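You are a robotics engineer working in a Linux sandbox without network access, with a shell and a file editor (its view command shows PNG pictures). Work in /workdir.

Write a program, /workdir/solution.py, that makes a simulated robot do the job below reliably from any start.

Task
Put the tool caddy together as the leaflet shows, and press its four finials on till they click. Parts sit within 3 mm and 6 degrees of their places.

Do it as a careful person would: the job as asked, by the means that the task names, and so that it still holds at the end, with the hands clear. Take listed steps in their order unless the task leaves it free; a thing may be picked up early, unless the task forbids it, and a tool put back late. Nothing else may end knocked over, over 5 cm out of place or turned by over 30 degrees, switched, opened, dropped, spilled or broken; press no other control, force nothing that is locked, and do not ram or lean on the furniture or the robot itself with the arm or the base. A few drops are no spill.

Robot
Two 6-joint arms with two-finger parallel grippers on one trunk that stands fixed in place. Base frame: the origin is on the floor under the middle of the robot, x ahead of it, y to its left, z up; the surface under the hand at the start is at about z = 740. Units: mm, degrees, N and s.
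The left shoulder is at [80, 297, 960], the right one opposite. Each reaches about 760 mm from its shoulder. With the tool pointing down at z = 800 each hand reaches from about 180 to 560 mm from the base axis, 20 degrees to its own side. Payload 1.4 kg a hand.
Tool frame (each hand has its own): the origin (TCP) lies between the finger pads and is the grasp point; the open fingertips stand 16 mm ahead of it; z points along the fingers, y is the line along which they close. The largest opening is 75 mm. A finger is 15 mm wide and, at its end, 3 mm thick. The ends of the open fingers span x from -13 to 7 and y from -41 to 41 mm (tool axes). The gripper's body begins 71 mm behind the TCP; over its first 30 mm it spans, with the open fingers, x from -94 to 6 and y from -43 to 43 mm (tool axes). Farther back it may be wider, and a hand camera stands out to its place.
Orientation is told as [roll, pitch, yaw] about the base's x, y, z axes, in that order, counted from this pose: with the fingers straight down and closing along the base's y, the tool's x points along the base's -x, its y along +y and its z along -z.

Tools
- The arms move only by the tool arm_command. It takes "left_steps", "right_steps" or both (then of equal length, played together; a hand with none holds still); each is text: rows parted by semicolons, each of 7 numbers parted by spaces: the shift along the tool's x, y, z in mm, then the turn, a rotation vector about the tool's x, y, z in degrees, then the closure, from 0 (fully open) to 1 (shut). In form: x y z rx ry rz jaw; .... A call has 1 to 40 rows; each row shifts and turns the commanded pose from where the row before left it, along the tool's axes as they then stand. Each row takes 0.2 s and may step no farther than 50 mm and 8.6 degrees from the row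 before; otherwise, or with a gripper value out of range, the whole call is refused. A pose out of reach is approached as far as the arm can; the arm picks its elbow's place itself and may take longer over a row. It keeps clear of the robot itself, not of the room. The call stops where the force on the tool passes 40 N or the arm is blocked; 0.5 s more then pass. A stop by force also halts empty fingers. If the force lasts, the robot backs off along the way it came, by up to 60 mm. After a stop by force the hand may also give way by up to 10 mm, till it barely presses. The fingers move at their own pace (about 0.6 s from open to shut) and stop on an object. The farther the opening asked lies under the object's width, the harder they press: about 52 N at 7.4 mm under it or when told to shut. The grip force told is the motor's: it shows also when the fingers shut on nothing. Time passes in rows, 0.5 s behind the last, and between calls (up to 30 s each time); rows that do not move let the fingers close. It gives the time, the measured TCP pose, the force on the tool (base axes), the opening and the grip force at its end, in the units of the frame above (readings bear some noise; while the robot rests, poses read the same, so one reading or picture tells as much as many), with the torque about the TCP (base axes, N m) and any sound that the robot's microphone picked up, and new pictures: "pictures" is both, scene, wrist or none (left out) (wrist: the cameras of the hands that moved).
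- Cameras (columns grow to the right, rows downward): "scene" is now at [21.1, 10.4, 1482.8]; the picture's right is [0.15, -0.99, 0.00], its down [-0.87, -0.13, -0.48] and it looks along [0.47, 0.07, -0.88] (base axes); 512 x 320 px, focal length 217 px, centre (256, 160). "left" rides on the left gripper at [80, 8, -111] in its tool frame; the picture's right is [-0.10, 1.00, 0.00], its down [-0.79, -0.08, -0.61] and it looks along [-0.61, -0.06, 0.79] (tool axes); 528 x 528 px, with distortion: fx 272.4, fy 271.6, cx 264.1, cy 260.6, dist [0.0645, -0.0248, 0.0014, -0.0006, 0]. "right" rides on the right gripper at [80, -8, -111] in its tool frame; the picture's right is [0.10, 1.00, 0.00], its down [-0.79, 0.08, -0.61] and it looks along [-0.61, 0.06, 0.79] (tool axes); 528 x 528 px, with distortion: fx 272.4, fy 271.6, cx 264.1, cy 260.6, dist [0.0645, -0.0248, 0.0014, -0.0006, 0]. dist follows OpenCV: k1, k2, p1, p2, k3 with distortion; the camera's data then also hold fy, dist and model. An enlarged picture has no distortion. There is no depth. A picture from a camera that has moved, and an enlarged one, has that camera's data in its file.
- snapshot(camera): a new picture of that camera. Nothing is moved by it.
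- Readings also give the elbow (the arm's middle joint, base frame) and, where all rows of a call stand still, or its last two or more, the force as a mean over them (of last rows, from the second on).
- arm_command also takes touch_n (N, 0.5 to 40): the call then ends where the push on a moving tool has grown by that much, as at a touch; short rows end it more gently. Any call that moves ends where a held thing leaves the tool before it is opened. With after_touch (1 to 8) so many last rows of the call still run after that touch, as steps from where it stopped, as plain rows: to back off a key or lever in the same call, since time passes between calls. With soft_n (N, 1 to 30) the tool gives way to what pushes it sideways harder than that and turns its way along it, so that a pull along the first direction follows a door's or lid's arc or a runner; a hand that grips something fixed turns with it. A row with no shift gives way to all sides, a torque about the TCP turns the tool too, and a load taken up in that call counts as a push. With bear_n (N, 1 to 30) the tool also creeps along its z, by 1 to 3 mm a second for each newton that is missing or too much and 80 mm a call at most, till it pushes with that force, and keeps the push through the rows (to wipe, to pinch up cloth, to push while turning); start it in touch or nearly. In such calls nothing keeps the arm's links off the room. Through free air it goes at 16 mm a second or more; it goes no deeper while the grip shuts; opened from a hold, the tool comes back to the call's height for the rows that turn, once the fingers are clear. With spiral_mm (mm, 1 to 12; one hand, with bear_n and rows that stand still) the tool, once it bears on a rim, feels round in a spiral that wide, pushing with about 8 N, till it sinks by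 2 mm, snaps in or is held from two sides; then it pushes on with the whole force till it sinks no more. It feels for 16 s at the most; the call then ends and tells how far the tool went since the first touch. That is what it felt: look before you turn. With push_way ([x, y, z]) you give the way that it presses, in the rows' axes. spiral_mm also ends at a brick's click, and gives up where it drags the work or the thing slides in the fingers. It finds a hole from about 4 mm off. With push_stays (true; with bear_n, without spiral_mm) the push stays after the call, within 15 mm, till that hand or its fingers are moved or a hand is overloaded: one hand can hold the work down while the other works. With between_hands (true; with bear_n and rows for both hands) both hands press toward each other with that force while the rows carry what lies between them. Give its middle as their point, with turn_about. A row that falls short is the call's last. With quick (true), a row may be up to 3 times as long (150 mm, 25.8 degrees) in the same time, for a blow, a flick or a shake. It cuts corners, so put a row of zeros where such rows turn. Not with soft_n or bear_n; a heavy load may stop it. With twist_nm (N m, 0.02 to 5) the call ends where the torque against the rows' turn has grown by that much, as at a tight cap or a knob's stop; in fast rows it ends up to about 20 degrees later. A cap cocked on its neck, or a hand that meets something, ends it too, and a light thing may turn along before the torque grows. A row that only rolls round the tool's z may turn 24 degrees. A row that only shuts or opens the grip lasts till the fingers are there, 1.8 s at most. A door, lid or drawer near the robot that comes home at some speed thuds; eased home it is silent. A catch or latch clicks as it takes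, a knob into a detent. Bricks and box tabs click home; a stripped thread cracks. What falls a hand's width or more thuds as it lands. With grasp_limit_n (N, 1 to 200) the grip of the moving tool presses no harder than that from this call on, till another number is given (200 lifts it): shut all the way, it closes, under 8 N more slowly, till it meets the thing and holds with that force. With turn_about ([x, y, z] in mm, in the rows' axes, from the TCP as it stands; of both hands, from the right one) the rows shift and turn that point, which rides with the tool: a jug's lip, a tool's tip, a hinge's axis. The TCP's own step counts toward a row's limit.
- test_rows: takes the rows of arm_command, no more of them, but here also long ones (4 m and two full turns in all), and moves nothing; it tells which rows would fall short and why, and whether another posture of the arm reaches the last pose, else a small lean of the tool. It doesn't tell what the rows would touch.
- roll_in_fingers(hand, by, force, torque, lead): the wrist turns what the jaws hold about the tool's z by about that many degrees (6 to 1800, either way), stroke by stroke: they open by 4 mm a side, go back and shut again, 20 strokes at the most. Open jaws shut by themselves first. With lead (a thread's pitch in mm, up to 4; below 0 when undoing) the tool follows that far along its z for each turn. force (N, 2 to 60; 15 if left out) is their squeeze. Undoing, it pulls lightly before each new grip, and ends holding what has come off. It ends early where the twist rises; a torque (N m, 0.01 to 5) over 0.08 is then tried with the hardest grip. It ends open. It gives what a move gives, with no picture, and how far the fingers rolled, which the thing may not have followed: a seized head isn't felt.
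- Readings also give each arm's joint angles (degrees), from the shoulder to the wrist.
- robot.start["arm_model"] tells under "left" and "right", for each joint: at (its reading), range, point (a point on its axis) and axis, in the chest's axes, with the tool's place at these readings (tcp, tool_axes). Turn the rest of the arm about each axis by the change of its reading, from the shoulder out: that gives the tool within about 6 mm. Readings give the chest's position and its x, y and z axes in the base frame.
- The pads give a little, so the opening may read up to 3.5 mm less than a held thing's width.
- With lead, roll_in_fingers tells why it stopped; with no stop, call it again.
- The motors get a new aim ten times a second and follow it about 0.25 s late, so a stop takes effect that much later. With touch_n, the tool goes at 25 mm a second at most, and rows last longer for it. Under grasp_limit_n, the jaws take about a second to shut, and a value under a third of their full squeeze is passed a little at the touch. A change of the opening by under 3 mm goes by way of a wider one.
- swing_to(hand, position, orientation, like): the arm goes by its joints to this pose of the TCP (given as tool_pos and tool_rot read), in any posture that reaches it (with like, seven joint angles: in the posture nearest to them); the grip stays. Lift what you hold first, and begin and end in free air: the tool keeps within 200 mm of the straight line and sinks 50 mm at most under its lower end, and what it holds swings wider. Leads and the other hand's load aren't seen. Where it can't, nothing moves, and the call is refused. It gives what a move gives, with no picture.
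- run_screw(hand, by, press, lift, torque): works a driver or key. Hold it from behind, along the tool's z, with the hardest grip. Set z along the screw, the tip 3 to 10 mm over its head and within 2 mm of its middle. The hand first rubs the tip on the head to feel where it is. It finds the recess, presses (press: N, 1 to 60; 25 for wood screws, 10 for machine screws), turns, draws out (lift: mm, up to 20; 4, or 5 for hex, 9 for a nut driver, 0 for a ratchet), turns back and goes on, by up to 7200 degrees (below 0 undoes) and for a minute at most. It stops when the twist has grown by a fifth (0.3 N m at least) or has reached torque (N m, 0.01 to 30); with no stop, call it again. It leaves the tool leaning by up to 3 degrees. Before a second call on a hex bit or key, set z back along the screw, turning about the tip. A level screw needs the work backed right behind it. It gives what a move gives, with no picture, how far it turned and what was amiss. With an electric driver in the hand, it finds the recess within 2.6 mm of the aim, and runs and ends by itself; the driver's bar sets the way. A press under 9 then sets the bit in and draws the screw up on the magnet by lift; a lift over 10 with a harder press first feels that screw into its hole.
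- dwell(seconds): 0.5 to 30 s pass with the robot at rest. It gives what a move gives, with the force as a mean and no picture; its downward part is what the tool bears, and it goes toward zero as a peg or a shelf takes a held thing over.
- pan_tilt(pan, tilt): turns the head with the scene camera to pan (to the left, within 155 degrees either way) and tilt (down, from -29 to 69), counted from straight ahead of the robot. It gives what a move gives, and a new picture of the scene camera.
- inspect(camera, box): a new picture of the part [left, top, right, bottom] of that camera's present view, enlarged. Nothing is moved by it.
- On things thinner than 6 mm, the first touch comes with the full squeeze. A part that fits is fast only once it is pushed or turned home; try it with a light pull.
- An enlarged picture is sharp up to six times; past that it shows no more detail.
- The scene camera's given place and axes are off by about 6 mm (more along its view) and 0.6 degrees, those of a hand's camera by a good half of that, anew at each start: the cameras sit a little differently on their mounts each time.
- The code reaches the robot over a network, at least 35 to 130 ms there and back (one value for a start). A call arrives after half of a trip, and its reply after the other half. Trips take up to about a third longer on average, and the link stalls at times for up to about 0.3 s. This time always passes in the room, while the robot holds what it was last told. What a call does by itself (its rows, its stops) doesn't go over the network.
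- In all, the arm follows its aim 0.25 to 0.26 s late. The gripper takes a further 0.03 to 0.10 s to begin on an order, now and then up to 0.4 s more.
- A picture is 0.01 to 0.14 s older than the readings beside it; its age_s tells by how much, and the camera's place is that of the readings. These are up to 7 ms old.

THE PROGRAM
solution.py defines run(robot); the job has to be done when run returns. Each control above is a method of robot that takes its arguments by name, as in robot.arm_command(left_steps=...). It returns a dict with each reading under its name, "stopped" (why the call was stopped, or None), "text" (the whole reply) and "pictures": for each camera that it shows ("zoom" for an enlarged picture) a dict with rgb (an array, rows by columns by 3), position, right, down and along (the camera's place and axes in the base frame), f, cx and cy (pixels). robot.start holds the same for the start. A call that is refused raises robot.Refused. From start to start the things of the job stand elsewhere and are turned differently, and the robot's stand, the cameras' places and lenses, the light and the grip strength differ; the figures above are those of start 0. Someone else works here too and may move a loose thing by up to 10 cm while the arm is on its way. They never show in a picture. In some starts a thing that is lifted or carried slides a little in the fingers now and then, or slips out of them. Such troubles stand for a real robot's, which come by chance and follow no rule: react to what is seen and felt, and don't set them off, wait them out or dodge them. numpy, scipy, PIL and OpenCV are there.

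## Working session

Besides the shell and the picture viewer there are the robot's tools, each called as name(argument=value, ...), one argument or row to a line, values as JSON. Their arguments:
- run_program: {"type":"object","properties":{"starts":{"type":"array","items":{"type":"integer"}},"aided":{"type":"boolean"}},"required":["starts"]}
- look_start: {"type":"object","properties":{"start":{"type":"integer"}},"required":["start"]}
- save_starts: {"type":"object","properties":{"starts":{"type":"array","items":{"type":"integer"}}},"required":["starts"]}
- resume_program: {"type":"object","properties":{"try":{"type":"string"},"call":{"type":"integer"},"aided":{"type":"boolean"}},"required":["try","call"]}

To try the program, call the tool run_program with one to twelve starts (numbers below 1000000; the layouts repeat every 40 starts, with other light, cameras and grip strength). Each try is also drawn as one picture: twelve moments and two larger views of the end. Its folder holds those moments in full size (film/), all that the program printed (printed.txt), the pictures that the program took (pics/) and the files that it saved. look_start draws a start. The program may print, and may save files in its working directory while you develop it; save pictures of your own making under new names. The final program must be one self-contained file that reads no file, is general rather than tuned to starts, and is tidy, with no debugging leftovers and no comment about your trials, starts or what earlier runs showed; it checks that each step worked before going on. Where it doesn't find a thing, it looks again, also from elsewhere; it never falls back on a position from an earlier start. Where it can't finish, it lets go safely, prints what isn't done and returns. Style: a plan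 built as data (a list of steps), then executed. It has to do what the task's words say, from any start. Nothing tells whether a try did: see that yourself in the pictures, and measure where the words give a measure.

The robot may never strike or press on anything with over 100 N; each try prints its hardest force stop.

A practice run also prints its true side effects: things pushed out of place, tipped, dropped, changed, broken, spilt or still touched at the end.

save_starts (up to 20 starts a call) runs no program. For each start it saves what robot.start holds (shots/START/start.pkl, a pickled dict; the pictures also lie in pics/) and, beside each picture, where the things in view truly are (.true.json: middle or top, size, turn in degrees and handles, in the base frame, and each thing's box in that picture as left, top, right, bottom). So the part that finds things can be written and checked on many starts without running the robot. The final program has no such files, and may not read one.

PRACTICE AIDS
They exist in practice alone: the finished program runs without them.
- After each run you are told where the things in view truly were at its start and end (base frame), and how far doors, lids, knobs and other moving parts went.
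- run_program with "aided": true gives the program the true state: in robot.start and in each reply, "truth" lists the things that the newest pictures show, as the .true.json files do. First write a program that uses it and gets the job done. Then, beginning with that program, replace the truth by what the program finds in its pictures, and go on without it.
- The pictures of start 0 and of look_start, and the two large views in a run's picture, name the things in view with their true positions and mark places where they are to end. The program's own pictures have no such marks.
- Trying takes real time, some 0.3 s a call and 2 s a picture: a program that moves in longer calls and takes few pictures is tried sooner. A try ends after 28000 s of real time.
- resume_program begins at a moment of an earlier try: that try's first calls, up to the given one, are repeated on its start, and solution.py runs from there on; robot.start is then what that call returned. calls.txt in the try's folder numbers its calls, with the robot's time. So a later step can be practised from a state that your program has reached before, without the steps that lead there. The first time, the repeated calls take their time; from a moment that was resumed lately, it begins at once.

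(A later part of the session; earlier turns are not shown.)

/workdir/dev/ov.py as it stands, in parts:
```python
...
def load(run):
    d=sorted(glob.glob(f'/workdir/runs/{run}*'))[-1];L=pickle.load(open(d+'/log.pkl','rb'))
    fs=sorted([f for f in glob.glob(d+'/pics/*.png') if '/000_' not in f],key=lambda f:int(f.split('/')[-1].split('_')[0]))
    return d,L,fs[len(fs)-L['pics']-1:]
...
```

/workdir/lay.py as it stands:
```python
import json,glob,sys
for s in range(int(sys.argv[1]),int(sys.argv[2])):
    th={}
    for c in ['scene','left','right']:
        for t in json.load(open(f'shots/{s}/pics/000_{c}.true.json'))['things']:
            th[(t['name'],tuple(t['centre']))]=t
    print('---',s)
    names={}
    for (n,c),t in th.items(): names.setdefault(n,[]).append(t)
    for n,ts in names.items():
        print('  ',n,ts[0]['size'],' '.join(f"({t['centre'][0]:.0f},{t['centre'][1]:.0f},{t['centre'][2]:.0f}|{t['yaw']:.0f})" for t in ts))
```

```bash
cd /workdir; cat src/i_choice.py src/j_hands.py src/z_run.py dev/spy.py lg.sh; ls dev
```

```text
# ----------------------------------------------------------------------------
# Choosing arms, grips and ways
# ----------------------------------------------------------------------------

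AMPLE, SCANT = 12.0, 1.0


@dataclasses.dataclass
class Job:
    """An arm takes a part by a way of gripping, at one turn, and sets it into a seat at another."""
    score: float
    arm: Arm
    part: Body
    way: np.ndarray
    turn_taken: float
    seat: np.ndarray


def reach(arm, tools, heights):
    return np.min([arm.room(shift(z=height) @ tools) for height in heights], axis=0)


def rate_ways(arm, grip, frame, heights, solids):
    """For each way of gripping something at a frame: how good it is at its best turn, and that turn."""
    tools, hand = grip.tools(frame), make_hand(round(grip.gap), True)
    rooms = reach(arm, tools, heights)
    rooms = np.minimum(rooms, AMPLE) + 0.02 * rooms - 0.004 * np.abs(inverse(arm.name, tools)[..., 5])
    rated = []
    for way_tools, way_rooms in zip(tools, rooms):
        best = (-99.0, 0)
        for k in np.argsort(-way_rooms):
            if way_rooms[k] > max(best[0], 0):
                clear = clearance([(hand, way_tools[k])], solids, AMPLE) + 3
                best = max(best, (min(way_rooms[k], clear + 0.05 * way_rooms[k]), grip.turns[k]))
        rated.append(best)
    return rated


def best_job(arm, part, grip, taking, setting, seat):
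    """Joins the ratings of the ways at both ends."""
    jobs = [Job(min(a, b) + 0.1 * max(a, b) - cost if min(a, b) >= SCANT else -99.0, arm, part, way, turn_a, seat @ spin(z=turn_b))
            for (way, cost), (a, turn_a), (b, turn_b) in zip(grip.ways, taking, setting)]
    return max(jobs, key=lambda job: job.score)


def choose_job(bench, kind):
    """The first job of the best pairing of the waiting parts with the free seats."""
    parts, seats, grip = bench.waiting(kind), bench.free_seats(kind), kind.grip
    jobs = {}
    for arm in bench.arms:
        taking = [rate_ways(arm, grip, part.frame(), (0, kind.lift), bench.solids(part, part.holder)) for part in parts]
        if max(score for rated in taking for score, _ in rated) < SCANT:
            continue
        for j, seat in enumerate(seats):
            setting = rate_ways(arm, grip, bench.base.frame() @ seat, (0, kind.hover + 8),
                                bench.solids(bench.base, *(bench.guides(kind, seat) if kind is FINIAL else ())))
            for i, part in enumerate(parts):
                job = best_job(arm, part, grip, taking[i], setting, seat)
                jobs[i, j] = max(jobs.get((i, j), job), job, key=lambda job: job.score)
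    if not jobs:
        return None
    pairings = [[jobs[i, j] for i, j in enumerate(order)] for order in itertools.permutations(range(len(seats)), len(parts))]
    best = max(pairings, key=lambda pairing: sum(-np.exp(-job.score / 4) for job in pairing))
    job = max(best, key=lambda job: job.score)
    return job if job.score > -50 else None


def choose_route(bench, arm, goal, gap):
    """Joint angles, row by row, of the lowest route to a posture that keeps the hand and its load clear."""
    held = bench.on(arm)
    mine = [(make_hand(round(max(gap, arm.opening)), True), np.eye(4))] + [(part.shape, part.local()) for part in held]
    solids = bench.solids(*held) + [other.solid() for other in bench.arms if other is not arm]

    def clear(tool):
        placed = [(shape, tool @ frame) for shape, frame in mine]
        points = np.concatenate([carry(frame, shape.corners) for shape, frame in placed])
        return min(clearance(placed, solids), trunk_room(*points.T).min() + 15, points[:, 2].min() - TABLE_Z)

    ends_at = arm.frame(), arm.frame(goal)
    ends_clear = [clear(tool) for tool in ends_at]
    best = (-np.inf, None)
    for height, inward in itertools.product((0, 880, 920, 955, 990, 1025), (0, 60)):
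        stops = []
        for tool in ends_at:
            way_in = np.array([60, 300 * SIDE[arm.name]]) - tool[:2, 3]
            if height > tool[2, 3] + 10 or inward:
                stops.append(arm.near(shift(*inward * way_in / norm(way_in), max(height - tool[2, 3], 0)) @ tool))
        route, margin = arm.route(*stops, goal), np.inf
        for q in route[1:-1]:
            tool = arm.frame(q)
            needed = min(25, *(at_end + 0.15 * norm(tool[:3, 3] - end[:3, 3]) for end, at_end in zip(ends_at, ends_clear)))
            margin = min(margin, clear(tool) - needed)
            if margin <= best[0]:
                break
        if margin > best[0]:
            best = (margin, route)
        if margin > -3:
            break
    return best[1]
# ----------------------------------------------------------------------------
# Taking, carrying and fitting
# ----------------------------------------------------------------------------

def travel(bench, arm, tool, gap=None):
    """Takes a hand to or near a pose; the other one is parked first."""
    for other in bench.arms:
        if other is not arm and tool is not PARKED[arm.name]:
            park(bench, other)
    gap = arm.gap if gap is None else gap
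    arm.follow(choose_route(bench, arm, arm.near(tool), gap), gap, rest=2)


def park(bench, arm):
    if norm(arm.frame()[:3, 3] - PARKED[arm.name][:3, 3]) > 60:
        travel(bench, arm, PARKED[arm.name])


def look_at(bench, arm, body, close=False):
    """Finds a stand, a part in its stand, or a loose finial with the hand's camera."""
    views = bench.pictures(arm, carry(body.frame(), body.shape.middle) if close else None)
    stand = body.holder or body
    if stand in bench.stands:
        bench.see_stand(arm, views, stand)
    if body is not stand:
        found = bench.see(arm, views, body, [None, (1.5, 1.5, 0.1, 3, 3, 2)], 0.55, 0.35)
    else:
        found = stand in bench.stands or bench.see(arm, views, body, [on_table(0.5, 0), on_table(10, 0)], 0.6, 0.45)
    if not found:
        raise Trouble(f"the {body.name} is not where it was")


def take_hold(bench, arm, body, grip, way, top):
    """Brings the fingers round a thing, whose top is at this height of its frame, and shuts them."""
    def tool(height):
        return shift(z=height) @ body.frame() @ way

    rise = top + 8 - carry(way, (0, 0, 16))[2]
    allowed = min((grip.gap - grip.width) / 4, 2.0)
    travel(bench, arm, tool(rise + 45), grip.gap)
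    look_at(bench, arm, body)
    arm.glide(tool(rise + 5), 15)
    for _ in range(5):
        arm.settle(tool(rise))
        look_at(bench, arm, body, close=True)
        off = carry(inv(tool(rise)) @ arm.frame(), (0, 0, 16)) - (0, 0, 16)
        say('pre-grasp', off, turn_of(inv(tool(rise)) @ arm.frame()))
        if abs(off[1]) < allowed and norm(off) < 4:
            break
    arm.glide(tool(0), 7, rest=2)
    say('down', (inv(tool(0)) @ arm.frame())[:3, 3], arm.aim - arm.q - arm.droop)
    arm.arrive(tool(0))
    say('arrived', (inv(tool(0)) @ arm.frame())[:3, 3], turn_of(inv(tool(0)) @ arm.frame()))
    if arm.frame()[2, 3] - tool(0)[2, 3] > 3:
        raise Trouble(f"the fingers did not get round the {body.name}")
    arm.grip(0)
    say('opening', arm.opening)
    if not -4.5 < arm.opening - grip.width < 2:
        raise Trouble(f"the fingers did not shut on the {body.name}")


def pick(bench, job):
    arm, part, kind = job.arm, job.part, job.part.kind
    take_hold(bench, arm, part, kind.grip, spin(z=job.turn_taken) @ job.way, kind.shape.corners[:, 2].max())
    between = inv(job.way) @ spin(z=-job.turn_taken) @ inv(part.frame()) @ arm.frame()
    between = pose(between[:3, 3] * (1, 0, 1), turn(turn_of(between) * (0, 1, 0)))
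    part.came_from = part.holder, part.seat
    part.put(arm, inv(job.way @ between), [0] * 6)
    part.loosen(bench.in_fingers(part, 1.0, 0.35))
    part.best_score = 0.55
    start = arm.frame()
    arm.glide(shift(z=22) @ start, 5, rest=0)
    arm.glide(shift(z=kind.lift) @ start, 14, rest=2)
    check_held(arm, part)
    bench.see_held(arm, bench.pictures(arm), part)
    say('held', (job.way @ part.local())[:3, 3], turn_of(job.way @ part.local()))


def check_held(arm, part):
    if arm.opening < part.kind.grip.width - 4.5:
        raise Trouble(f"the {part.name} has slipped out")


def insert(bench, arm, part, seat):
    kind = part.kind

    def tool(height, lead=(0, 0, 0)):
        return bench.target(kind, seat) @ flat(lead[0], lead[1], height, lead[2]) @ inv(part.local())

    def standing():
        """How far the part's feet are beside their places (x, y, yaw), the worst of them, and its height."""
        between = inv(bench.target(kind, seat)) @ part.frame()
        off = carry(between, kind.feet) - kind.feet
        return np.r_[off.mean(0)[:2], yaw_of(between)], np.abs(off[:, :2]).max(), off[:, 2].max()

    def look(close=True):
        check_held(arm, part)
        feet = carry(part.frame(), kind.feet)
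        views = bench.pictures(arm, feet[norm(feet - arm.camera.frame()[:3, 3], axis=1).argmin()] if close else None)
        bench.see_held(arm, views, part)
        bench.see_stand(arm, views, bench.base)
        for guide in bench.guides(kind, seat):
            bench.see(arm, views, guide, [(0.1, 0.1, 0, 0.05, 0.05, 0.2)], 0.5, 0.5)
        say('standing', *standing(), turn_of(inv(bench.target(kind, seat)) @ part.frame()))

    travel(bench, arm, tool(kind.hover + 35))
    look(close=False)
    arm.glide(tool(kind.hover + 6), 10)
    lead = np.zeros(3)
    for attempt in range(8):
        for _ in range(4):
            arm.settle(tool(kind.hover, lead))
            look()
            if np.abs((standing()[0] - lead) * (1, 1, kind.feet[0][0] / 57)).max() < 0.55:
                break
        arm.glide(tool(kind.entry - 8, lead), 3, rest=2)
        say('entry', *standing(), arm.aim - arm.q - arm.droop)
        look()
        if standing()[2] < kind.entry - 2.5:
            break
        lead = np.clip(lead - 0.5 * standing()[0], -1.5, 1.5)
        arm.glide(tool(kind.hover + 2), 5)
    else:
        raise Trouble(f"the {part.name} does not go in")
    arm.glide(tool(-6), 5, rest=2)
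    say('home', *standing(), arm.reply[arm.name + '_ft_force'], arm.reply['text'].split('\n')[-1][:200])
    look()
    if kind is FINIAL:
        press(bench, arm, part)
        look()
    return standing()[2]


def press(bench, arm, part):
    for force in (12, 20, 30):
        way = (arm.frame()[:3, :3].T @ (0, 0, -1)).round(3).tolist()
        arm.send([arm.aim] * 15, bear_n=force, push_way=way)
        say('pressed', force, part.frame()[:3, 3], {k: v for k, v in arm.reply.items() if not k.startswith(('left', 'right', 'chest', 'head', 'truth', 'text', 'pictures'))}, arm.reply[arm.name + '_ft_force'], arm.reply['text'].split('\n')[-2:])
        arm.adrift = True
        if 'click' in arm.reply['text']:
            break


def let_go(bench, arm, part, seat):
    kind = part.kind
    arm.grip(kind.grip.gap)
    part.put(bench.base, seat, (0.5, 0.5, 0.3, 0.6, 0.6, 1.2))
    arm.glide(shift(z=kind.shape.corners[:, 2].max() + 22 - carry(inv(part.frame()) @ arm.frame(), (0, 0, 16))[2]) @ arm.frame(), 8, rest=2)
    if arm.adrift:
        say('adrift', arm.aim - arm.q)
        arm.take_aim()
    look_at(bench, arm, part, close=True)
    say('slack', bench.belief[part])


def fit(bench, kind):
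    job = choose_job(bench, kind)
    if job is None:
        raise Trouble(f"no {kind.name} can be reached")
    say('JOB', kind.name, job.score, job.arm.name, job.part.frame()[:3, 3], job.way[:3, 3], 'lean', np.degrees(np.arccos(-job.way[2, 2])), job.seat[:3, 3])
    pick(bench, job)
    insert(bench, job.arm, job.part, job.seat)
    let_go(bench, job.arm, job.part, job.seat)
def run(robot):
    bench = Bench(robot)
    for arm in bench.arms:
        arm.follow(arm.route(arm.near(PARKED[arm.name])))
    bench.survey()
    for body in bench.bodies():
        if body.holder is None: say(body.name, body.frame()[:3, 3], yaw_of(body.frame()))
    for kind in [POST] * 4 + [DIVIDER] * 2 + [LONG_PANEL] * 2 + [SHORT_PANEL] * 2 + [HANDLE] + [FINIAL] * 4:
        fit(bench, kind)
# ---- development only ----
import pickle, time, traceback
np.set_printoptions(precision=2, suppress=True, linewidth=200)
LOG = {'calls': [], 'obs': [], 'lines': [], 'data': []}
def say(*a):
    t = LOG['calls'][-1][2].get('t') if LOG['calls'] else 0
    LOG['lines'].append(f"[{len(LOG['calls'])}] " + ' '.join(str(np.round(x, 2)) if isinstance(x, (float, np.ndarray)) else str(x) for x in a))
class Spy:
    def __init__(s, robot): s._r = robot; s.start = robot.start; s.Refused = robot.Refused
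    def __getattr__(s, name):
        f = getattr(s._r, name)
        def call(**k):
            r = f(**k)
            LOG['calls'].append((name, k, {a: b for a, b in r.items() if a not in ('pictures',)}))
            for c, p in (r.get('pictures') or {}).items(): p['id'] = LOG['pics'] = LOG.get('pics', -1) + 1
            if r.get('stopped'): say('STOPPED', r['stopped'])
            return r
        return call
_View_init = View.__init__
def _init(self, picture):
    _View_init(self, picture); self.id = picture.get('id')
View.__init__ = _init
_observe = observe
def observe(camera, views, body, others, along=(), *a, **k):
    before = body.frame(); eye0 = camera.frame(); t0 = time.process_time()
    fit = _observe(camera, views, body, others, along, *a, **k)
    rel = inv(inv(eye0) @ before) @ inv(camera.frame()) @ body.frame()
    LOG['obs'].append(dict(n=len(LOG['calls']), ids=[v.id for v in views], cam=camera.name, eye0=eye0, eye=camera.frame(), before=before, score=fit.score, motion=fit.motion,
        things=[(b.name, b.frame()) for b in (body, *along)], others=[(b.name, b.frame(), getattr(b, 'opening', None)) for b in others]))
    say(f"obs{len(LOG['obs'])-1}", camera.name, body.name, f"s={fit.score:.2f} n={fit.count} chi={norm(getattr(fit,'amounts',0)):.1f}", rel[:3, 3].round(1), turn_of(rel).round(1), f"{time.process_time()-t0:.1f}s")
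    return fit
_run = run
def run(robot):
    t0 = time.time()
    try: _run(Spy(robot))
    except Exception: say(traceback.format_exc()); print(traceback.format_exc()[-900:])
    finally:
        pickle.dump(LOG, open('log.pkl', 'wb')); open('log.txt', 'w').write('\n'.join(LOG['lines']) + '\n')
        print('real %.0f s, calls %d' % (time.time() - t0, len(LOG['calls'])))
#!/bin/bash
# lg.sh run from to [pattern to drop]
sed -E 's/ +/ /g; s/\[ /[/g; s/ \]/]/g; s/-?0\.0*([] ])/0\1/g' runs/$1/log.txt | awk -F'[][]' -v a=$2 -v b=$3 '$2>=a && $2<=b' | grep -v -E "${4:-^$}" | cut -c1-${5:-130}
armerr.pkl
e1.py
e10.py
e2.py
e3.py
e4.py
e5.py
e6.py
e7.py
e8.py
e9.py
e_arm_shiver.py.txt
fake.py
kin_probe.py
lib.py
mont.py
mount.pkl
ov.py
parts.pkl
spy.py
t.py
t2.py
t3.py
t4.py
t5.py
t6.py
t7.py
t8.py
xlib.py
```

```bash
cd /workdir; cat dev/e_arm_shiver.py.txt | sed -n 1,200p; cat dev/fake.py dev/ov.py; python lay.py 0 20
```

```text
# ----------------------------------------------------------------------------
# One arm: soft joints with friction, and readings that are somewhat off
# ----------------------------------------------------------------------------

FRICTION = np.array([0.45, 1.5, 1.0, 0.75, 0.8, 0.8])
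SHIVER = FRICTION * (1, 1, -1, 1, 1, 1)
JOINT_DOUBT = np.array([1.3, 1.8, 1.8, 2.6, 2.6, 2.8])
PLAY = np.array([0.15, 0.12, 0.12, 0.13, 0.14, 0.14])
ROW_MM, ROW_DEG, MOST_ROWS = 48.0, 8.3, 40
WIDEST = 75.0
HAND_CORNERS = np.array(box(-94, 6, -50, 50, -101, -64) + box(96, 96, -24, 24, -127, -95) + [(0, 0, 16)])


def trunk_room(x, y, z):
    """How far points are from the plate in front of the robot and from the arms' feet."""
    return np.minimum(np.maximum(x - 174, z - 892), np.hypot(x - 60, np.abs(y) - 300) - 70)


class Trouble(Exception):
    """A step did not go as meant."""


class Arm:
    """Joint angles here are the motors' (`q` as read, `aim` as commanded); tool poses are true ones."""

    def __init__(self, robot, belief, name):
        self.robot, self.belief, self.name = robot, belief, name
        self.q = self.aim = inverse(name, self.read_pose(robot.start))
        self.droop, self.settled, self.adrift = np.zeros(6), 0, False
        self.gap, self.reply = WIDEST, robot.start
        belief.start((name, "offset"), JOINT_DOUBT)
        belief.start((name, "play"), PLAY)
        belief.start((name, "flex"), (0.6, 0.6, 0.5, 0.4), (0.0, 0.0, 0.7, 0.7))
        self.camera = Body(belief, name)
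        mount = inv(self.read_pose(robot.start)) @ View(robot.start["pictures"][name]).frame
        self.camera.put(self, mount, (3, 3, 3.5, 0.35, 0.35, 0.35))
        self.take(robot.start)

    def read_pose(self, reply):
        return tool_pose(reply[self.name + "_tool_pos"], reply[self.name + "_tool_rot"])

    def keys(self):
        return [(self.name, key) for key in ("offset", "play", "flex")]

    def error(self, q):
        """How far the joints truly stand from their readings: fixed offsets, play, and bending under weight."""
        offset, play, flex = (self.belief[key] for key in self.keys())
        weight = np.sin(np.radians([q[1] - 30, q[1] + q[2] - 14, q[1] + q[2] + q[3] - 180, q[4] - 90])) * (1, 1, -1, -1)
        return offset + play + np.r_[0, flex * weight, 0]

    def frame(self, q=None):
        q = self.q if q is None else q
        return forward(self.name, q + self.error(q))

    def solid(self):
        return make_hand(round(self.opening)), self.frame()

    def joints(self, tool, longest=2000.0):
        true = inverse(self.name, tool, longest)
        return true - self.error(true - self.error(true))

    def near(self, tool):
        """The joint angles of an easy posture at or near a pose."""
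        return np.clip(self.joints(tool, 500.0), JOINT_LOW + 3, JOINT_HIGH - 3)

    def room(self, tools):
        """How easily poses are reached, in degrees: within the joints' limits, and clear of the trunk."""
        q = inverse(self.name, tools) - self.belief[self.name, "offset"] * (1, 1, 0, 1, 1, 1)
        points = tools[..., :3, :3] @ HAND_CORNERS.T + tools[..., :3, 3:]
        return np.minimum(joint_room(q), trunk_room(*np.moveaxis(points, -2, 0)).min(-1) / 2)

    def moved_to(self, q, stirred=0.0):
        keep = np.exp(-np.abs(q - self.q) / 4.0)
        self.belief.loosen((self.name, "play"), np.hypot(PLAY * np.sqrt(1 - keep ** 2), stirred), keep)
        self.q = q

    def take(self, reply, stirred=0.0):
        self.reply, self.opening = reply, reply[self.name + "_opening"]
        self.moved_to(inverse(self.name, self.read_pose(reply)), stirred)

    def picture(self, box=None):
        """A new picture of the hand's camera, or of a part of its view."""
        if box is None:
            view = View(self.robot.snapshot(camera=self.name)["pictures"][self.name])
        else:
            view = View(self.robot.inspect(camera=self.name, box=[int(v) for v in box])["pictures"]["zoom"])
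        self.moved_to(inverse(self.name, view.frame @ inv(self.camera.seat)))
        return view

    def send(self, aims, gap=None, stirred=0.0, **options):
        """Commands one row for each set of joint angles (more where a step is too long)."""
        self.gap = self.gap if gap is None else gap
        jaw, rows = np.clip(1 - self.gap / WIDEST, 0, 1), []
        for aim in np.clip(aims, JOINT_LOW - (1, 1, 4, 1, 1, 1), JOINT_HIGH + 1):
            step = inv(forward(self.name, self.aim)) @ forward(self.name, aim)
            pieces = int(1.1 * max(norm(step[:3, 3]) / ROW_MM, norm(turn_of(step)) / ROW_DEG)) + 1
            path = [forward(self.name, q) for q in np.linspace(self.aim, aim, pieces + 1)]
            rows += [[*step[:3, 3], *turn_of(step), jaw] for step in map(np.matmul, map(inv, path), path[1:])]
            self.aim = aim
        for k in range(0, len(rows), MOST_ROWS):
            text = ";".join(" ".join(f"{value:.4f}" for value in row) for row in rows[k:k + MOST_ROWS])
            self.take(self.robot.arm_command(**{self.name + "_steps": text}, **options), stirred)
            short = [f"{key}: {value}" for key, value in self.reply.items() if "out of reach" in key]
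            if self.reply["stopped"] or short:
                self.aim, self.adrift = self.q, True
                raise Trouble(f"the {self.name} arm was stopped ({self.reply['stopped'] or short[0]})")

    def take_aim(self):
        """After a call that moved the command by itself: sets the command to where the hand stands, in free air."""
        place = np.round(forward(self.name, self.q)[:3, 3], 1)
        angles = np.round(Rotation.from_matrix(forward(self.name, self.q)[:3, :3] @ DOWN).as_euler("xyz", degrees=True), 2)
        self.take(self.robot.swing_to(hand=self.name, position=place.tolist(), orientation=angles.tolist()))
        self.aim, self.adrift = inverse(self.name, tool_pose(place, angles)), False

    def follow(self, path, gap=None, rest=1):
        """Goes through joint angles, each aim leading by as much as the joint's friction holds it back."""
        path = np.array(path)
        lead = np.tanh(np.gradient(path, axis=0) * len(path) / 0.35)
        aims = path + self.droop + FRICTION * lead
        if np.abs(path[-1] - path[0]).max() > 25:
            self.settled = 0
        self.send(list(aims) + [aims[-1]] * rest, gap)

    def route(self, *stops):
        """Joint angles, row by row, from where the arm stands through these, easing in and out."""
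        stops, sizes = [self.q, *stops], [0.0]
        for a, b in zip(stops, stops[1:]):
            step = inv(forward(self.name, a)) @ forward(self.name, b)
            sizes.append(sizes[-1] + max(norm(step[:3, 3]) / 28, norm(turn_of(step)) / 5.2, np.abs(b - a).max() / 5, 1))
        marks = sizes[-1] * (1 - np.cos(np.linspace(0, np.pi, int(sizes[-1]) + 4))) / 2
        return np.array([np.interp(marks, sizes, joint) for joint in np.transpose(stops)]).T

    def glide(self, tool, step=10.0, gap=None, rest=1):
        """Moves the tool along a straight line."""
        now = self.frame()
        count = int(max(norm(tool[:3, 3] - now[:3, 3]) / step, norm(turn_of(inv(now) @ tool)) / 3)) + 2
        self.follow([self.joints(blend(now, tool, k / count)) for k in range(count + 1)], gap, rest)

    def settle(self, tool, gap=None):
        """Comes to rest at a nearby pose by a fading shiver, which leaves each joint in the middle of its friction."""
        goal = self.joints(tool)
        aim = goal + self.droop
        aims = [aim + SHIVER * size * (-1) ** k for k, size in enumerate(np.linspace(3.2, 1.0, 20))]
        self.send(aims + [aim] * 2, gap, stirred=0.07)
        self.settled += 1
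        self.droop += max(1 / self.settled, 0.4) * np.clip(goal - self.q, -0.8, 0.8)

    def arrive(self, tool):
        """After a glide: adds to each joint's aim what the joint still lacks."""
        self.send([self.aim + np.clip(self.joints(tool) - self.q, -1, 1)] * 2)

    def grip(self, gap):
        """Opens or shuts the fingers with the arm at ease."""
        self.send([self.q + self.droop] * 2)
        self.send([self.aim], gap)
# a bench built from true layouts, for trying the choices without the robot
from lib import *
def say(*a): print(*[np.round(x,1) if isinstance(x,(float,np.ndarray)) else x for x in a])
import builtins;builtins.say=say
class R: pass
def things(s):
    th={}
    for c in ['scene','left','right']:
        for t in json.load(open(f'../shots/{s}/pics/000_{c}.true.json'))['things']: th[(t['name'],tuple(t['centre']))]=t
    return list(th.values())
EDGE={0:190,1:190,2:275,3:330,4:230,5:190,6:190,7:190,8:290,9:190}
def fake(s):
    r=R();r.start=pickle.load(open(f'../shots/{s}/start.pkl','rb'));b=Bench(r);tr=things(s);T=lambda n:[t for t in tr if t['name']==n]
    t=T('caddy base')[0];b.base.put(None,truepose(t,756),[0]*6)
    t=max(T('short panel'),key=lambda t:t['centre'][0]);b.panel_rack.put(None,truepose(t,760),[0]*6)
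    t=max(T('grooved post'),key=lambda t:t['centre'][1]);b.post_rack.put(None,truepose(t,760)@shift(87),[0]*6)
    for t in T('turned finial'): b.add(FINIAL).put(None,shift(*t['centre'][:2],740),[0]*6)
    near=min(min(carry(x.frame(),x.shape.corners)[:,0]) for x in b.bodies())
    b.table=ConvexHull(rectangle(EDGE.get(s,max(190,near-30)),900,-520,620)).equations
    for a in b.arms: a.q=a.aim=a.near(PARKED[a.name])
    return b
if __name__=='__main__':
    for s in map(int,sys.argv[1:]):
        b=fake(s);out=[];t0=time.time()
        for kind in [POST] * 4 + [DIVIDER] * 2 + [LONG_PANEL] * 2 + [SHORT_PANEL] * 2 + [HANDLE] + [FINIAL] * 4:
            if not b.waiting(kind): continue
            j=choose_job(b,kind)
            if j is None: out.append(kind.name[:3]+' --');b.waiting(kind)[0].put(b.base,b.free_seats(kind)[0],[0]*6);continue
            out.append(f"{kind.name[:3]} {j.arm.name[0]}{j.score:.0f}/{np.degrees(np.arccos(-j.way[2,2])):.0f}");j.part.put(b.base,j.seat,[0]*6)
        print(s,' '.join(out),f'{time.time()-t0:.0f}s')
# ov.py run obs... : overlays of logged observations (before = red, after = yellow)
from lib import *
def shape_of(name,opening=None):
    if name in SIDE: return make_hand(round(opening))
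    n=name.rstrip(' 0123456789')
    return {'base':make_base,'post rack':lambda:make_rack(110,26),'panel rack':lambda:make_rack(40,145),'post':make_post,'divider':make_divider,'short panel':lambda:make_panel(47.4),'long panel':lambda:make_panel(77.4),'handle board':make_handle,'finial':make_finial,'fingers':make_open_fingers}[n]()
def load(run):
    d=sorted(glob.glob(f'/workdir/runs/{run}*'))[-1];L=pickle.load(open(d+'/log.pkl','rb'))
    fs=sorted([f for f in glob.glob(d+'/pics/*.png') if '/000_' not in f],key=lambda f:int(f.split('/')[-1].split('_')[0]))
    return d,L,fs[len(fs)-L['pics']-1:]
def sight(d,L,fs,k,j=-1):
    o=L['obs'][k];i=o['ids'][j]
    v=View(loadpic(fs[i] if isinstance(i,int) else d+f"/pics/000_{o['cam']}.png"));v.frame=o['eye']
    return v,[(shape_of(n),f) for n,f in o['things']],[(shape_of(n,w),f) for n,f,w in o['others']],o
if __name__=='__main__':
    d,L,fs=load(sys.argv[1]);ims=[];sc=float(sys.argv[2])
    for k in sys.argv[3:]:
        v,th,oth,o=sight(d,L,fs,int(k))
        im=overlay(v,th,oth,2);cv2.putText(im,f"obs{k} s={o['score']:.2f}",(5,30),0,1,(255,255,255),2);ims.append(im)
    save(ims,3,scale=sc/2)
--- 0
   caddy base [204.0, 144.0, 16.0] (406,79,748|-66)
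   grooved post [22.0, 22.0, 95.0] (449,-109,793|-102) (437,-165,793|168) (424,-222,793|-12) (412,-279,793|-102)
   cross divider [99.0, 6.0, 62.0] (285,377,777|-101) (326,369,777|-101)
   short panel [95.0, 6.0, 70.0] (367,361,781|-101) (409,354,781|-101)
   long panel [155.0, 6.0, 70.0] (450,346,781|-101) (491,338,781|-101)
   handle board [158.0, 6.0, 122.0] (533,331,807|-101)
   turned finial [26.0, 26.0, 25.0] (561,34,753|-20) (245,214,753|-156) (251,-160,753|30) (249,-79,753|-6)
--- 1
   caddy base [204.0, 144.0, 16.0] (424,135,748|151)
   grooved post [22.0, 22.0, 95.0] (487,-73,793|-84) (493,-131,793|-174) (500,-188,793|6) (506,-246,793|-84)
   cross divider [99.0, 6.0, 62.0] (361,388,777|-95) (403,384,777|-95)
   short panel [95.0, 6.0, 70.0] (445,380,781|-95) (486,376,781|-95)
   long panel [155.0, 6.0, 70.0] (528,372,781|-95) (570,368,781|-95)
   handle board [158.0, 6.0, 122.0] (612,364,807|-95)
   turned finial [26.0, 26.0, 25.0] (422,-11,753|-106) (576,-121,753|26) (357,-78,753|-110) (622,-287,753|-58)
--- 2
   caddy base [204.0, 144.0, 16.0] (432,107,748|14)
   grooved post [22.0, 22.0, 95.0] (580,-40,793|-107) (563,-96,793|163) (547,-151,793|-17)
   cross divider [99.0, 6.0, 62.0] (343,411,777|-104) (384,401,777|-104)
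   short panel [95.0, 6.0, 70.0] (425,391,781|-104) (465,381,781|-104)
   long panel [155.0, 6.0, 70.0] (506,371,781|-104) (547,361,781|-104)
   handle board [158.0, 6.0, 122.0] (588,351,807|-104)
   turned finial [26.0, 26.0, 25.0] (403,-122,753|-119) (663,-145,753|-147) (537,-322,753|-159)
   panel rack [80.0, 290.0, 20.0] (465,381,750|-104)
   post rack [220.0, 52.0, 20.0] (555,-124,750|-107)
--- 3
   caddy base [204.0, 144.0, 16.0] (520,26,748|34)
   grooved post [22.0, 22.0, 95.0] (595,-219,793|-108) (576,-274,793|162) (540,-384,793|-108)
   cross divider [99.0, 6.0, 62.0] (489,234,777|-84) (531,238,777|-84)
   short panel [95.0, 6.0, 70.0] (572,243,781|-84) (614,248,781|-84)
   long panel [155.0, 6.0, 70.0] (656,252,781|-84) (698,257,781|-84)
   handle board [158.0, 6.0, 122.0] (739,262,807|-84)
   turned finial [26.0, 26.0, 25.0] (456,-185,753|145) (518,-460,753|86) (389,-134,753|75) (459,-454,753|-146)
   post rack [220.0, 52.0, 20.0] (567,-302,750|-108)
--- 4
   caddy base [204.0, 144.0, 16.0] (517,2,748|16)
   grooved post [22.0, 22.0, 95.0] (412,-161,793|-73) (429,-216,793|-163) (445,-272,793|17) (462,-327,793|-73)
   cross divider [99.0, 6.0, 62.0] (352,294,777|-84) (394,298,777|-84)
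   short panel [95.0, 6.0, 70.0] (436,302,781|-84) (477,307,781|-84)
   long panel [155.0, 6.0, 70.0] (519,311,781|-84) (561,315,781|-84)
   handle board [158.0, 6.0, 122.0] (603,320,807|-84)
   turned finial [26.0, 26.0, 25.0] (548,-312,753|-59) (274,-453,753|126) (324,-334,753|-68) (298,-63,753|-46)
--- 5
   caddy base [204.0, 144.0, 16.0] (331,149,748|-173)
   grooved post [22.0, 22.0, 95.0] (378,-87,793|-77) (391,-143,793|-167) (404,-200,793|13) (417,-256,793|-77)
   cross divider [99.0, 6.0, 62.0] (274,423,777|-96) (315,418,777|-96)
   short panel [95.0, 6.0, 70.0] (357,414,781|-96) (399,409,781|-96)
   long panel [155.0, 6.0, 70.0] (440,405,781|-96) (482,400,781|-96)
   handle board [158.0, 6.0, 122.0] (524,395,807|-96)
   turned finial [26.0, 26.0, 25.0] (384,23,753|40) (481,27,753|-132) (456,-319,753|180) (311,-7,753|-134)
--- 6
   caddy base [204.0, 144.0, 16.0] (459,191,748|-172)
   grooved post [22.0, 22.0, 95.0] (536,-88,793|-115) (511,-140,793|155) (487,-193,793|-25) (462,-246,793|-115)
   cross divider [99.0, 6.0, 62.0] (252,369,777|-81) (293,376,777|-81)
   short panel [95.0, 6.0, 70.0] (335,383,781|-81) (376,390,781|-81)
   long panel [155.0, 6.0, 70.0] (418,396,781|-81) (459,403,781|-81)
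   handle board [158.0, 6.0, 122.0] (500,410,807|-81)
   turned finial [26.0, 26.0, 25.0] (333,-171,753|-38) (509,-9,753|58) (230,200,753|169) (376,-250,753|-97)
--- 7
   caddy base [204.0, 144.0, 16.0] (358,35,748|-18)
   grooved post [22.0, 22.0, 95.0] (438,-243,793|-111) (417,-297,793|159) (396,-351,793|-21) (375,-405,793|-111)
   cross divider [99.0, 6.0, 62.0] (362,305,777|-99) (404,299,777|-99)
   short panel [95.0, 6.0, 70.0] (445,292,781|-99) (487,286,781|-99)
   long panel [155.0, 6.0, 70.0] (528,280,781|-99) (570,274,781|-99)
   handle board [158.0, 6.0, 122.0] (611,267,807|-99)
   turned finial [26.0, 26.0, 25.0] (447,-165,753|-78) (348,-101,753|-20) (299,-203,753|-70) (301,-359,753|36)
--- 8
   caddy base [204.0, 144.0, 16.0] (539,99,748|84)
   grooved post [22.0, 22.0, 95.0] (556,-126,793|-89) (558,-184,793|-179) (559,-242,793|1) (561,-300,793|-89)
   cross divider [99.0, 6.0, 62.0] (361,382,777|-101) (402,374,777|-101)
   short panel [95.0, 6.0, 70.0] (443,366,781|-101) (484,359,781|-101)
   long panel [155.0, 6.0, 70.0] (526,351,781|-101) (567,343,781|-101)
   handle board [158.0, 6.0, 122.0] (608,335,807|-101)
   turned finial [26.0, 26.0, 25.0] (323,-155,753|94) (377,-52,753|101) (645,-59,753|-173) (417,-122,753|157)
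--- 9
   caddy base [204.0, 144.0, 16.0] (390,60,748|17)
   grooved post [22.0, 22.0, 95.0] (421,-133,793|-101) (410,-190,793|169) (399,-247,793|-11) (389,-304,793|-101)
   cross divider [99.0, 6.0, 62.0] (339,307,777|-89) (381,308,777|-89)
   short panel [95.0, 6.0, 70.0] (423,308,781|-89) (465,309,781|-89)
   long panel [155.0, 6.0, 70.0] (507,309,781|-89) (549,310,781|-89)
   handle board [158.0, 6.0, 122.0] (591,310,807|-89)
   turned finial [26.0, 26.0, 25.0] (444,197,753|114) (231,177,753|-155) (542,9,753|-94) (285,-211,753|-135)
--- 10
   caddy base [204.0, 144.0, 16.0] (486,81,748|156)
   grooved post [22.0, 22.0, 95.0] (491,-83,793|-111) (470,-137,793|159) (449,-191,793|-21) (428,-245,793|-111)
   cross divider [99.0, 6.0, 62.0] (254,382,777|-114) (292,365,777|-114)
   short panel [95.0, 6.0, 70.0] (330,348,781|-114) (369,331,781|-114)
   long panel [155.0, 6.0, 70.0] (407,315,781|-114) (446,298,781|-114)
   handle board [158.0, 6.0, 122.0] (484,281,807|-114)
   turned finial [26.0, 26.0, 25.0] (281,-284,753|64) (624,-125,753|55) (237,29,753|-13) (430,-431,753|60)
--- 11
   caddy base [204.0, 144.0, 16.0] (339,101,748|-133)
   grooved post [22.0, 22.0, 95.0] (413,-150,793|-104) (399,-206,793|166) (385,-262,793|-14) (371,-319,793|-104)
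   cross divider [99.0, 6.0, 62.0] (371,401,777|-113) (410,385,777|-113)
   short panel [95.0, 6.0, 70.0] (448,368,781|-113) (487,352,781|-113)
   long panel [155.0, 6.0, 70.0] (525,335,781|-113) (564,318,781|-113)
   handle board [158.0, 6.0, 122.0] (603,302,807|-113)
   turned finial [26.0, 26.0, 25.0] (528,-96,753|67) (521,-267,753|84) (648,-297,753|158) (350,-59,753|156)
--- 12
   caddy base [204.0, 144.0, 16.0] (468,-19,748|152)
   grooved post [22.0, 22.0, 95.0] (559,-215,793|-112) (538,-269,793|158) (516,-323,793|-22) (495,-377,793|-112)
   cross divider [99.0, 6.0, 62.0] (260,276,777|-72) (300,289,777|-72)
   short panel [95.0, 6.0, 70.0] (340,302,781|-72) (380,315,781|-72)
   long panel [155.0, 6.0, 70.0] (420,328,781|-72) (460,341,781|-72)
   handle board [158.0, 6.0, 122.0] (500,354,807|-72)
   turned finial [26.0, 26.0, 25.0] (333,-257,753|-159) (389,130,753|-165) (292,-412,753|77) (397,-227,753|121)
--- 13
   caddy base [204.0, 144.0, 16.0] (479,15,748|-106)
   grooved post [22.0, 22.0, 95.0] (508,-171,793|-97) (501,-228,793|173) (493,-286,793|-7) (486,-343,793|-97)
   cross divider [99.0, 6.0, 62.0] (325,317,777|-100) (367,310,777|-100)
   short panel [95.0, 6.0, 70.0] (408,302,781|-100) (450,295,781|-100)
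   long panel [155.0, 6.0, 70.0] (491,288,781|-100) (532,281,781|-100)
   handle board [158.0, 6.0, 122.0] (574,274,807|-100)
   turned finial [26.0, 26.0, 25.0] (589,-309,753|-151) (325,-36,753|-85) (301,-270,753|-103) (418,-203,753|-161)
--- 14
   caddy base [204.0, 144.0, 16.0] (459,66,748|171)
   grooved post [22.0, 22.0, 95.0] (498,-151,793|-85) (509,-267,793|5) (515,-325,793|-85)
   cross divider [99.0, 6.0, 62.0] (413,342,777|-110) (452,328,777|-110)
   short panel [95.0, 6.0, 70.0] (491,313,781|-110) (531,299,781|-110)
   long panel [155.0, 6.0, 70.0] (570,284,781|-110) (610,269,781|-110)
   handle board [158.0, 6.0, 122.0] (649,255,807|-110)
   turned finial [26.0, 26.0, 25.0] (322,190,753|-150) (268,-371,753|9) (340,-272,753|125) (577,-158,753|69)
   post rack [220.0, 52.0, 20.0] (507,-238,750|-85)
--- 15
   caddy base [204.0, 144.0, 16.0] (496,114,748|-163)
   grooved post [22.0, 22.0, 95.0] (494,-162,793|-88) (496,-220,793|-178) (498,-278,793|2) (500,-336,793|-88)
   cross divider [99.0, 6.0, 62.0] (355,308,777|-84) (397,312,777|-84)
   short panel [95.0, 6.0, 70.0] (439,316,781|-84) (480,321,781|-84)
   long panel [155.0, 6.0, 70.0] (522,325,781|-84) (564,329,781|-84)
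   handle board [158.0, 6.0, 122.0] (606,333,807|-84)
   turned finial [26.0, 26.0, 25.0] (596,-136,753|-122) (556,-53,753|10) (591,-382,753|163) (432,-198,753|-124)
--- 16
   caddy base [204.0, 144.0, 16.0] (461,59,748|93)
   grooved post [22.0, 22.0, 95.0] (455,-133,793|-59) (485,-183,793|-149) (515,-232,793|31) (545,-282,793|-59)
   cross divider [99.0, 6.0, 62.0] (351,392,777|-119) (388,371,777|-119)
   short panel [95.0, 6.0, 70.0] (425,351,781|-119) (461,330,781|-119)
   long panel [155.0, 6.0, 70.0] (498,310,781|-119) (534,289,781|-119)
   handle board [158.0, 6.0, 122.0] (571,269,807|-119)
   turned finial [26.0, 26.0, 25.0] (593,-2,753|118) (325,6,753|-156) (385,-420,753|-50) (381,-357,753|17)
--- 17
   caddy base [204.0, 144.0, 16.0] (269,133,748|30)
   grooved post [22.0, 22.0, 95.0] (412,-201,793|-81) (420,-258,793|-171) (429,-316,793|9) (438,-373,793|-81)
   cross divider [99.0, 6.0, 62.0] (282,351,777|-85) (324,355,777|-85)
   short panel [95.0, 6.0, 70.0] (366,359,781|-85) (408,362,781|-85)
   long panel [155.0, 6.0, 70.0] (449,366,781|-85) (491,370,781|-85)
   handle board [158.0, 6.0, 122.0] (533,373,807|-85)
   turned finial [26.0, 26.0, 25.0] (332,-65,753|43) (244,-151,753|12) (519,-122,753|-115) (248,-264,753|53)
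--- 18
   caddy base [204.0, 144.0, 16.0] (363,55,748|145)
   grooved post [22.0, 22.0, 95.0] (271,-196,793|-61) (299,-247,793|-151) (327,-298,793|29) (355,-349,793|-61)
   cross divider [99.0, 6.0, 62.0] (297,327,777|-99) (339,321,777|-99)
   short panel [95.0, 6.0, 70.0] (381,314,781|-99) (422,308,781|-99)
   long panel [155.0, 6.0, 70.0] (464,302,781|-99) (505,295,781|-99)
   handle board [158.0, 6.0, 122.0] (547,289,807|-99)
   turned finial [26.0, 26.0, 25.0] (203,-126,753|-92) (360,-127,753|8) (520,-263,753|62)
   post rack [220.0, 52.0, 20.0] (313,-272,750|-61)
--- 19
   caddy base [204.0, 144.0, 16.0] (281,77,748|-64)
   grooved post [22.0, 22.0, 95.0] (382,-124,793|-77) (395,-181,793|-167) (407,-237,793|13) (420,-294,793|-77)
   cross divider [99.0, 6.0, 62.0] (176,304,777|-77) (217,313,777|-77)
   short panel [95.0, 6.0, 70.0] (258,323,781|-77) (299,332,781|-77)
   long panel [155.0, 6.0, 70.0] (340,341,781|-77) (381,351,781|-77)
   handle board [158.0, 6.0, 122.0] (422,360,807|-77)
   turned finial [26.0, 26.0, 25.0] (501,-172,753|179) (247,-231,753|-179) (296,-134,753|-149) (343,-387,753|17)
```

View /workdir/start0/pics/000_scene.png

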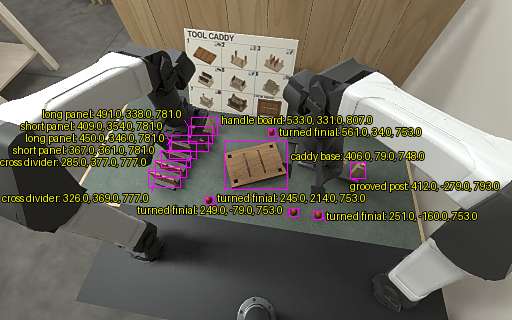

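```bash
cd /workdir; ls runs/016_start18 runs/016_start18/film; cat dev/lib.py; cat dev/e10.py; python - <<'E'
import json
d=json.load(open('shots/3/pics/000_scene.true.json'))
print({k:v for k,v in d.items() if k!='things'})
print([ (t['name'],t['centre'],t.get('size')) for t in d['things'] if t['name'] not in ('grooved post','cross divider','short panel','long panel','turned finial')])
E
```

```text
runs/016_start18:
calls.txt
film
film.png
log.pkl
log.txt
pics
printed.txt
solution.py

runs/016_start18/film:
00_0s.png
01_38s.png
02_85s.png
03_127s.png
04_196s.png
05_281s.png
06_406s.png
07_575s.png
08_803s.png
09_939s.png
10_1100s.png
11_1247s.png
import glob,pickle,time,json,sys
for _f in sorted(glob.glob('/workdir/src/[a-y]_*.py')): exec(compile(open(_f).read(),_f,'exec'))
np.set_printoptions(precision=2,suppress=True,linewidth=170)
def overlay(view,things,others=(),scale=2,col=(255,255,0),img=None,crop=None):
    if img is None: img=cv2.resize(np.clip(view.rgb,0,255).astype(np.uint8),None,fx=scale,fy=scale,interpolation=cv2.INTER_CUBIC)
    p,n=edge_samples(view,things,others)
    for u in view.pixels(p): cv2.circle(img,tuple(int(round(((a+.5)*scale-.5)*16)) for a in u),10,col,-1,cv2.LINE_AA,4)
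    return img
def save(imgs,cols=3,path='/workdir/pics/m.png',scale=1):
    imgs=[cv2.resize(i,None,fx=scale,fy=scale,interpolation=cv2.INTER_AREA) if scale!=1 else i for i in imgs]
    h=max(i.shape[0] for i in imgs);w=max(i.shape[1] for i in imgs);cols=min(cols,len(imgs))
    W=np.zeros((h*((len(imgs)+cols-1)//cols),w*cols,3),np.uint8)
    for k,i in enumerate(imgs): W[k//cols*h:k//cols*h+i.shape[0],k%cols*w:k%cols*w+i.shape[1]]=i
    cv2.imwrite(path,W[...,::-1])
def loadpic(path):
    p=json.load(open(path[:-4]+'.json'));p['rgb']=cv2.imread(path)[...,::-1].copy();return p
def truepose(t,z): return flat(t['centre'][0],t['centre'][1],z,t['yaw'])
def fit_params(make,p0,data,iters=6,reaches=(4,3,3,2,2,2),verbose=True):
    """data: list of [views(list of (view,others)), pose, basis]; joint fit of shape parameters and poses"""
    names=list(p0);p=np.array([p0[k] for k in names],float)
    am=[np.zeros(d[2].shape[1]) for d in data]
    for reach in reaches:
        sh=make(**dict(zip(names,p)))
        dE=[(make(**dict(zip(names,p+np.eye(len(p))[k]*.01))).edges-sh.edges)/.01 for k in range(len(p))]
        H=np.eye(len(p))*.3;g=np.zeros(len(p));sc=[];res=[]
        for i,(sights,T,basis) in enumerate(data):
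            f=refine(sights,[(sh,T)],basis,am[i],(reach,reach))
            if not f.count: continue
            am[i]=f.amounts;P=f.motion@T;sc.append(f.score)
            A=[];Bm=[];o=[];w=[]
            for v,others in sights:
                pts,n=edge_samples(v,[(sh,P)],others)
                if not len(pts): continue
                loc=carry(inv(P),pts);a=sh.edges[:,0];d=sh.edges[:,1]-a
                s=np.clip(((loc[:,None]-a)*d).sum(2)/(d*d).sum(1),0,1);dist=norm(a+s[...,None]*d-loc[:,None],axis=2);e=dist.argmin(1);s=s[np.arange(len(e)),e][:,None]
                ok=dist.min(1)<1e-3
                off,cl=edge_offsets(v,pts,n,reach)
                A.append(np.array([((v.pixels(pts+.01*((D[e,0]*(1-s)+D[e,1]*s)@P[:3,:3].T))-v.pixels(pts))*n).sum(1)*100*ok for D in dE]).T)
                Bm.append(pixel_rates(v,pts,n,basis));o.append(off);w.append(cl/(1+(off/(reach/3))**2)**2)
            A,Bm,o,w=map(np.concatenate,(A,Bm,o,w))
            HB=Bm.T@(Bm*w[:,None])+np.eye(Bm.shape[1]);HAB=A.T@(Bm*w[:,None])
            H+=A.T@(A*w[:,None])-HAB@np.linalg.solve(HB,HAB.T);g+=A.T@(w*o)-HAB@np.linalg.solve(HB,Bm.T@(w*o)-am[i]*.5);res.append(o[w>.3])
        p=p+np.linalg.solve(H,g)
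    if verbose: print({k:round(float(v),2) for k,v in zip(names,p)},'sd',np.sqrt(np.diag(inv(H)))*.5,'score',np.round(np.mean(sc),3),'rms',np.concatenate(res).std().round(3))
    return dict(zip(names,p)),[motions((d[2]@a)[None])[0]@d[1] for d,a in zip(data,am)]
def run(robot):
    bench = Bench(robot)
    for arm in bench.arms:
        arm.follow(arm.route(arm.near(PARKED[arm.name])))
    bench.survey();base=bench.base
    for arm in bench.arms:
        for k,(dx,yaw,lean) in enumerate(((0,70,12),(-40,0,25))):
            az=-45*SIDE[arm.name]
            T=lambda h:shift(*(base.frame()[:3,3]+(dx,dx*SIDE[arm.name],0)))@spin(z=az+yaw)@leaning(0,h,lean)
            travel(bench,arm,T(120));arm.take_aim()
            def look(tag,h):
                e=arm.joints(T(h))-arm.q;r=arm.frame()[:3,3]-T(h)[:3,3]
                bench.see_stand(arm,bench.pictures(arm),base);E=inv(T(h))@arm.frame()
                say(arm.name,tag,'joint err',e,'lag',arm.aim-arm.q,'seen tip',carry(E,(0,0,60))-(0,0,60),turn_of(E)[2])
            look('far',120)
            arm.glide(T(80));look('glide',80)
            for i in range(4): arm.settle(T(80));look('settle',80)
            arm.glide(T(68),4);look('down',68)
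            arm.glide(T(50),5);look('down',50)
            arm.glide(T(85),5);arm.settle(T(80));look('again',80)
            arm.glide(T(120))
{'time_s': 0.0}
[('caddy base', [520.0, 26.0, 748.0], [204.0, 144.0, 16.0]), ('handle board', [739.0, 262.0, 807.0], [158.0, 6.0, 122.0]), ('post rack', [567.0, -302.0, 750.0], [220.0, 52.0, 20.0])]
```

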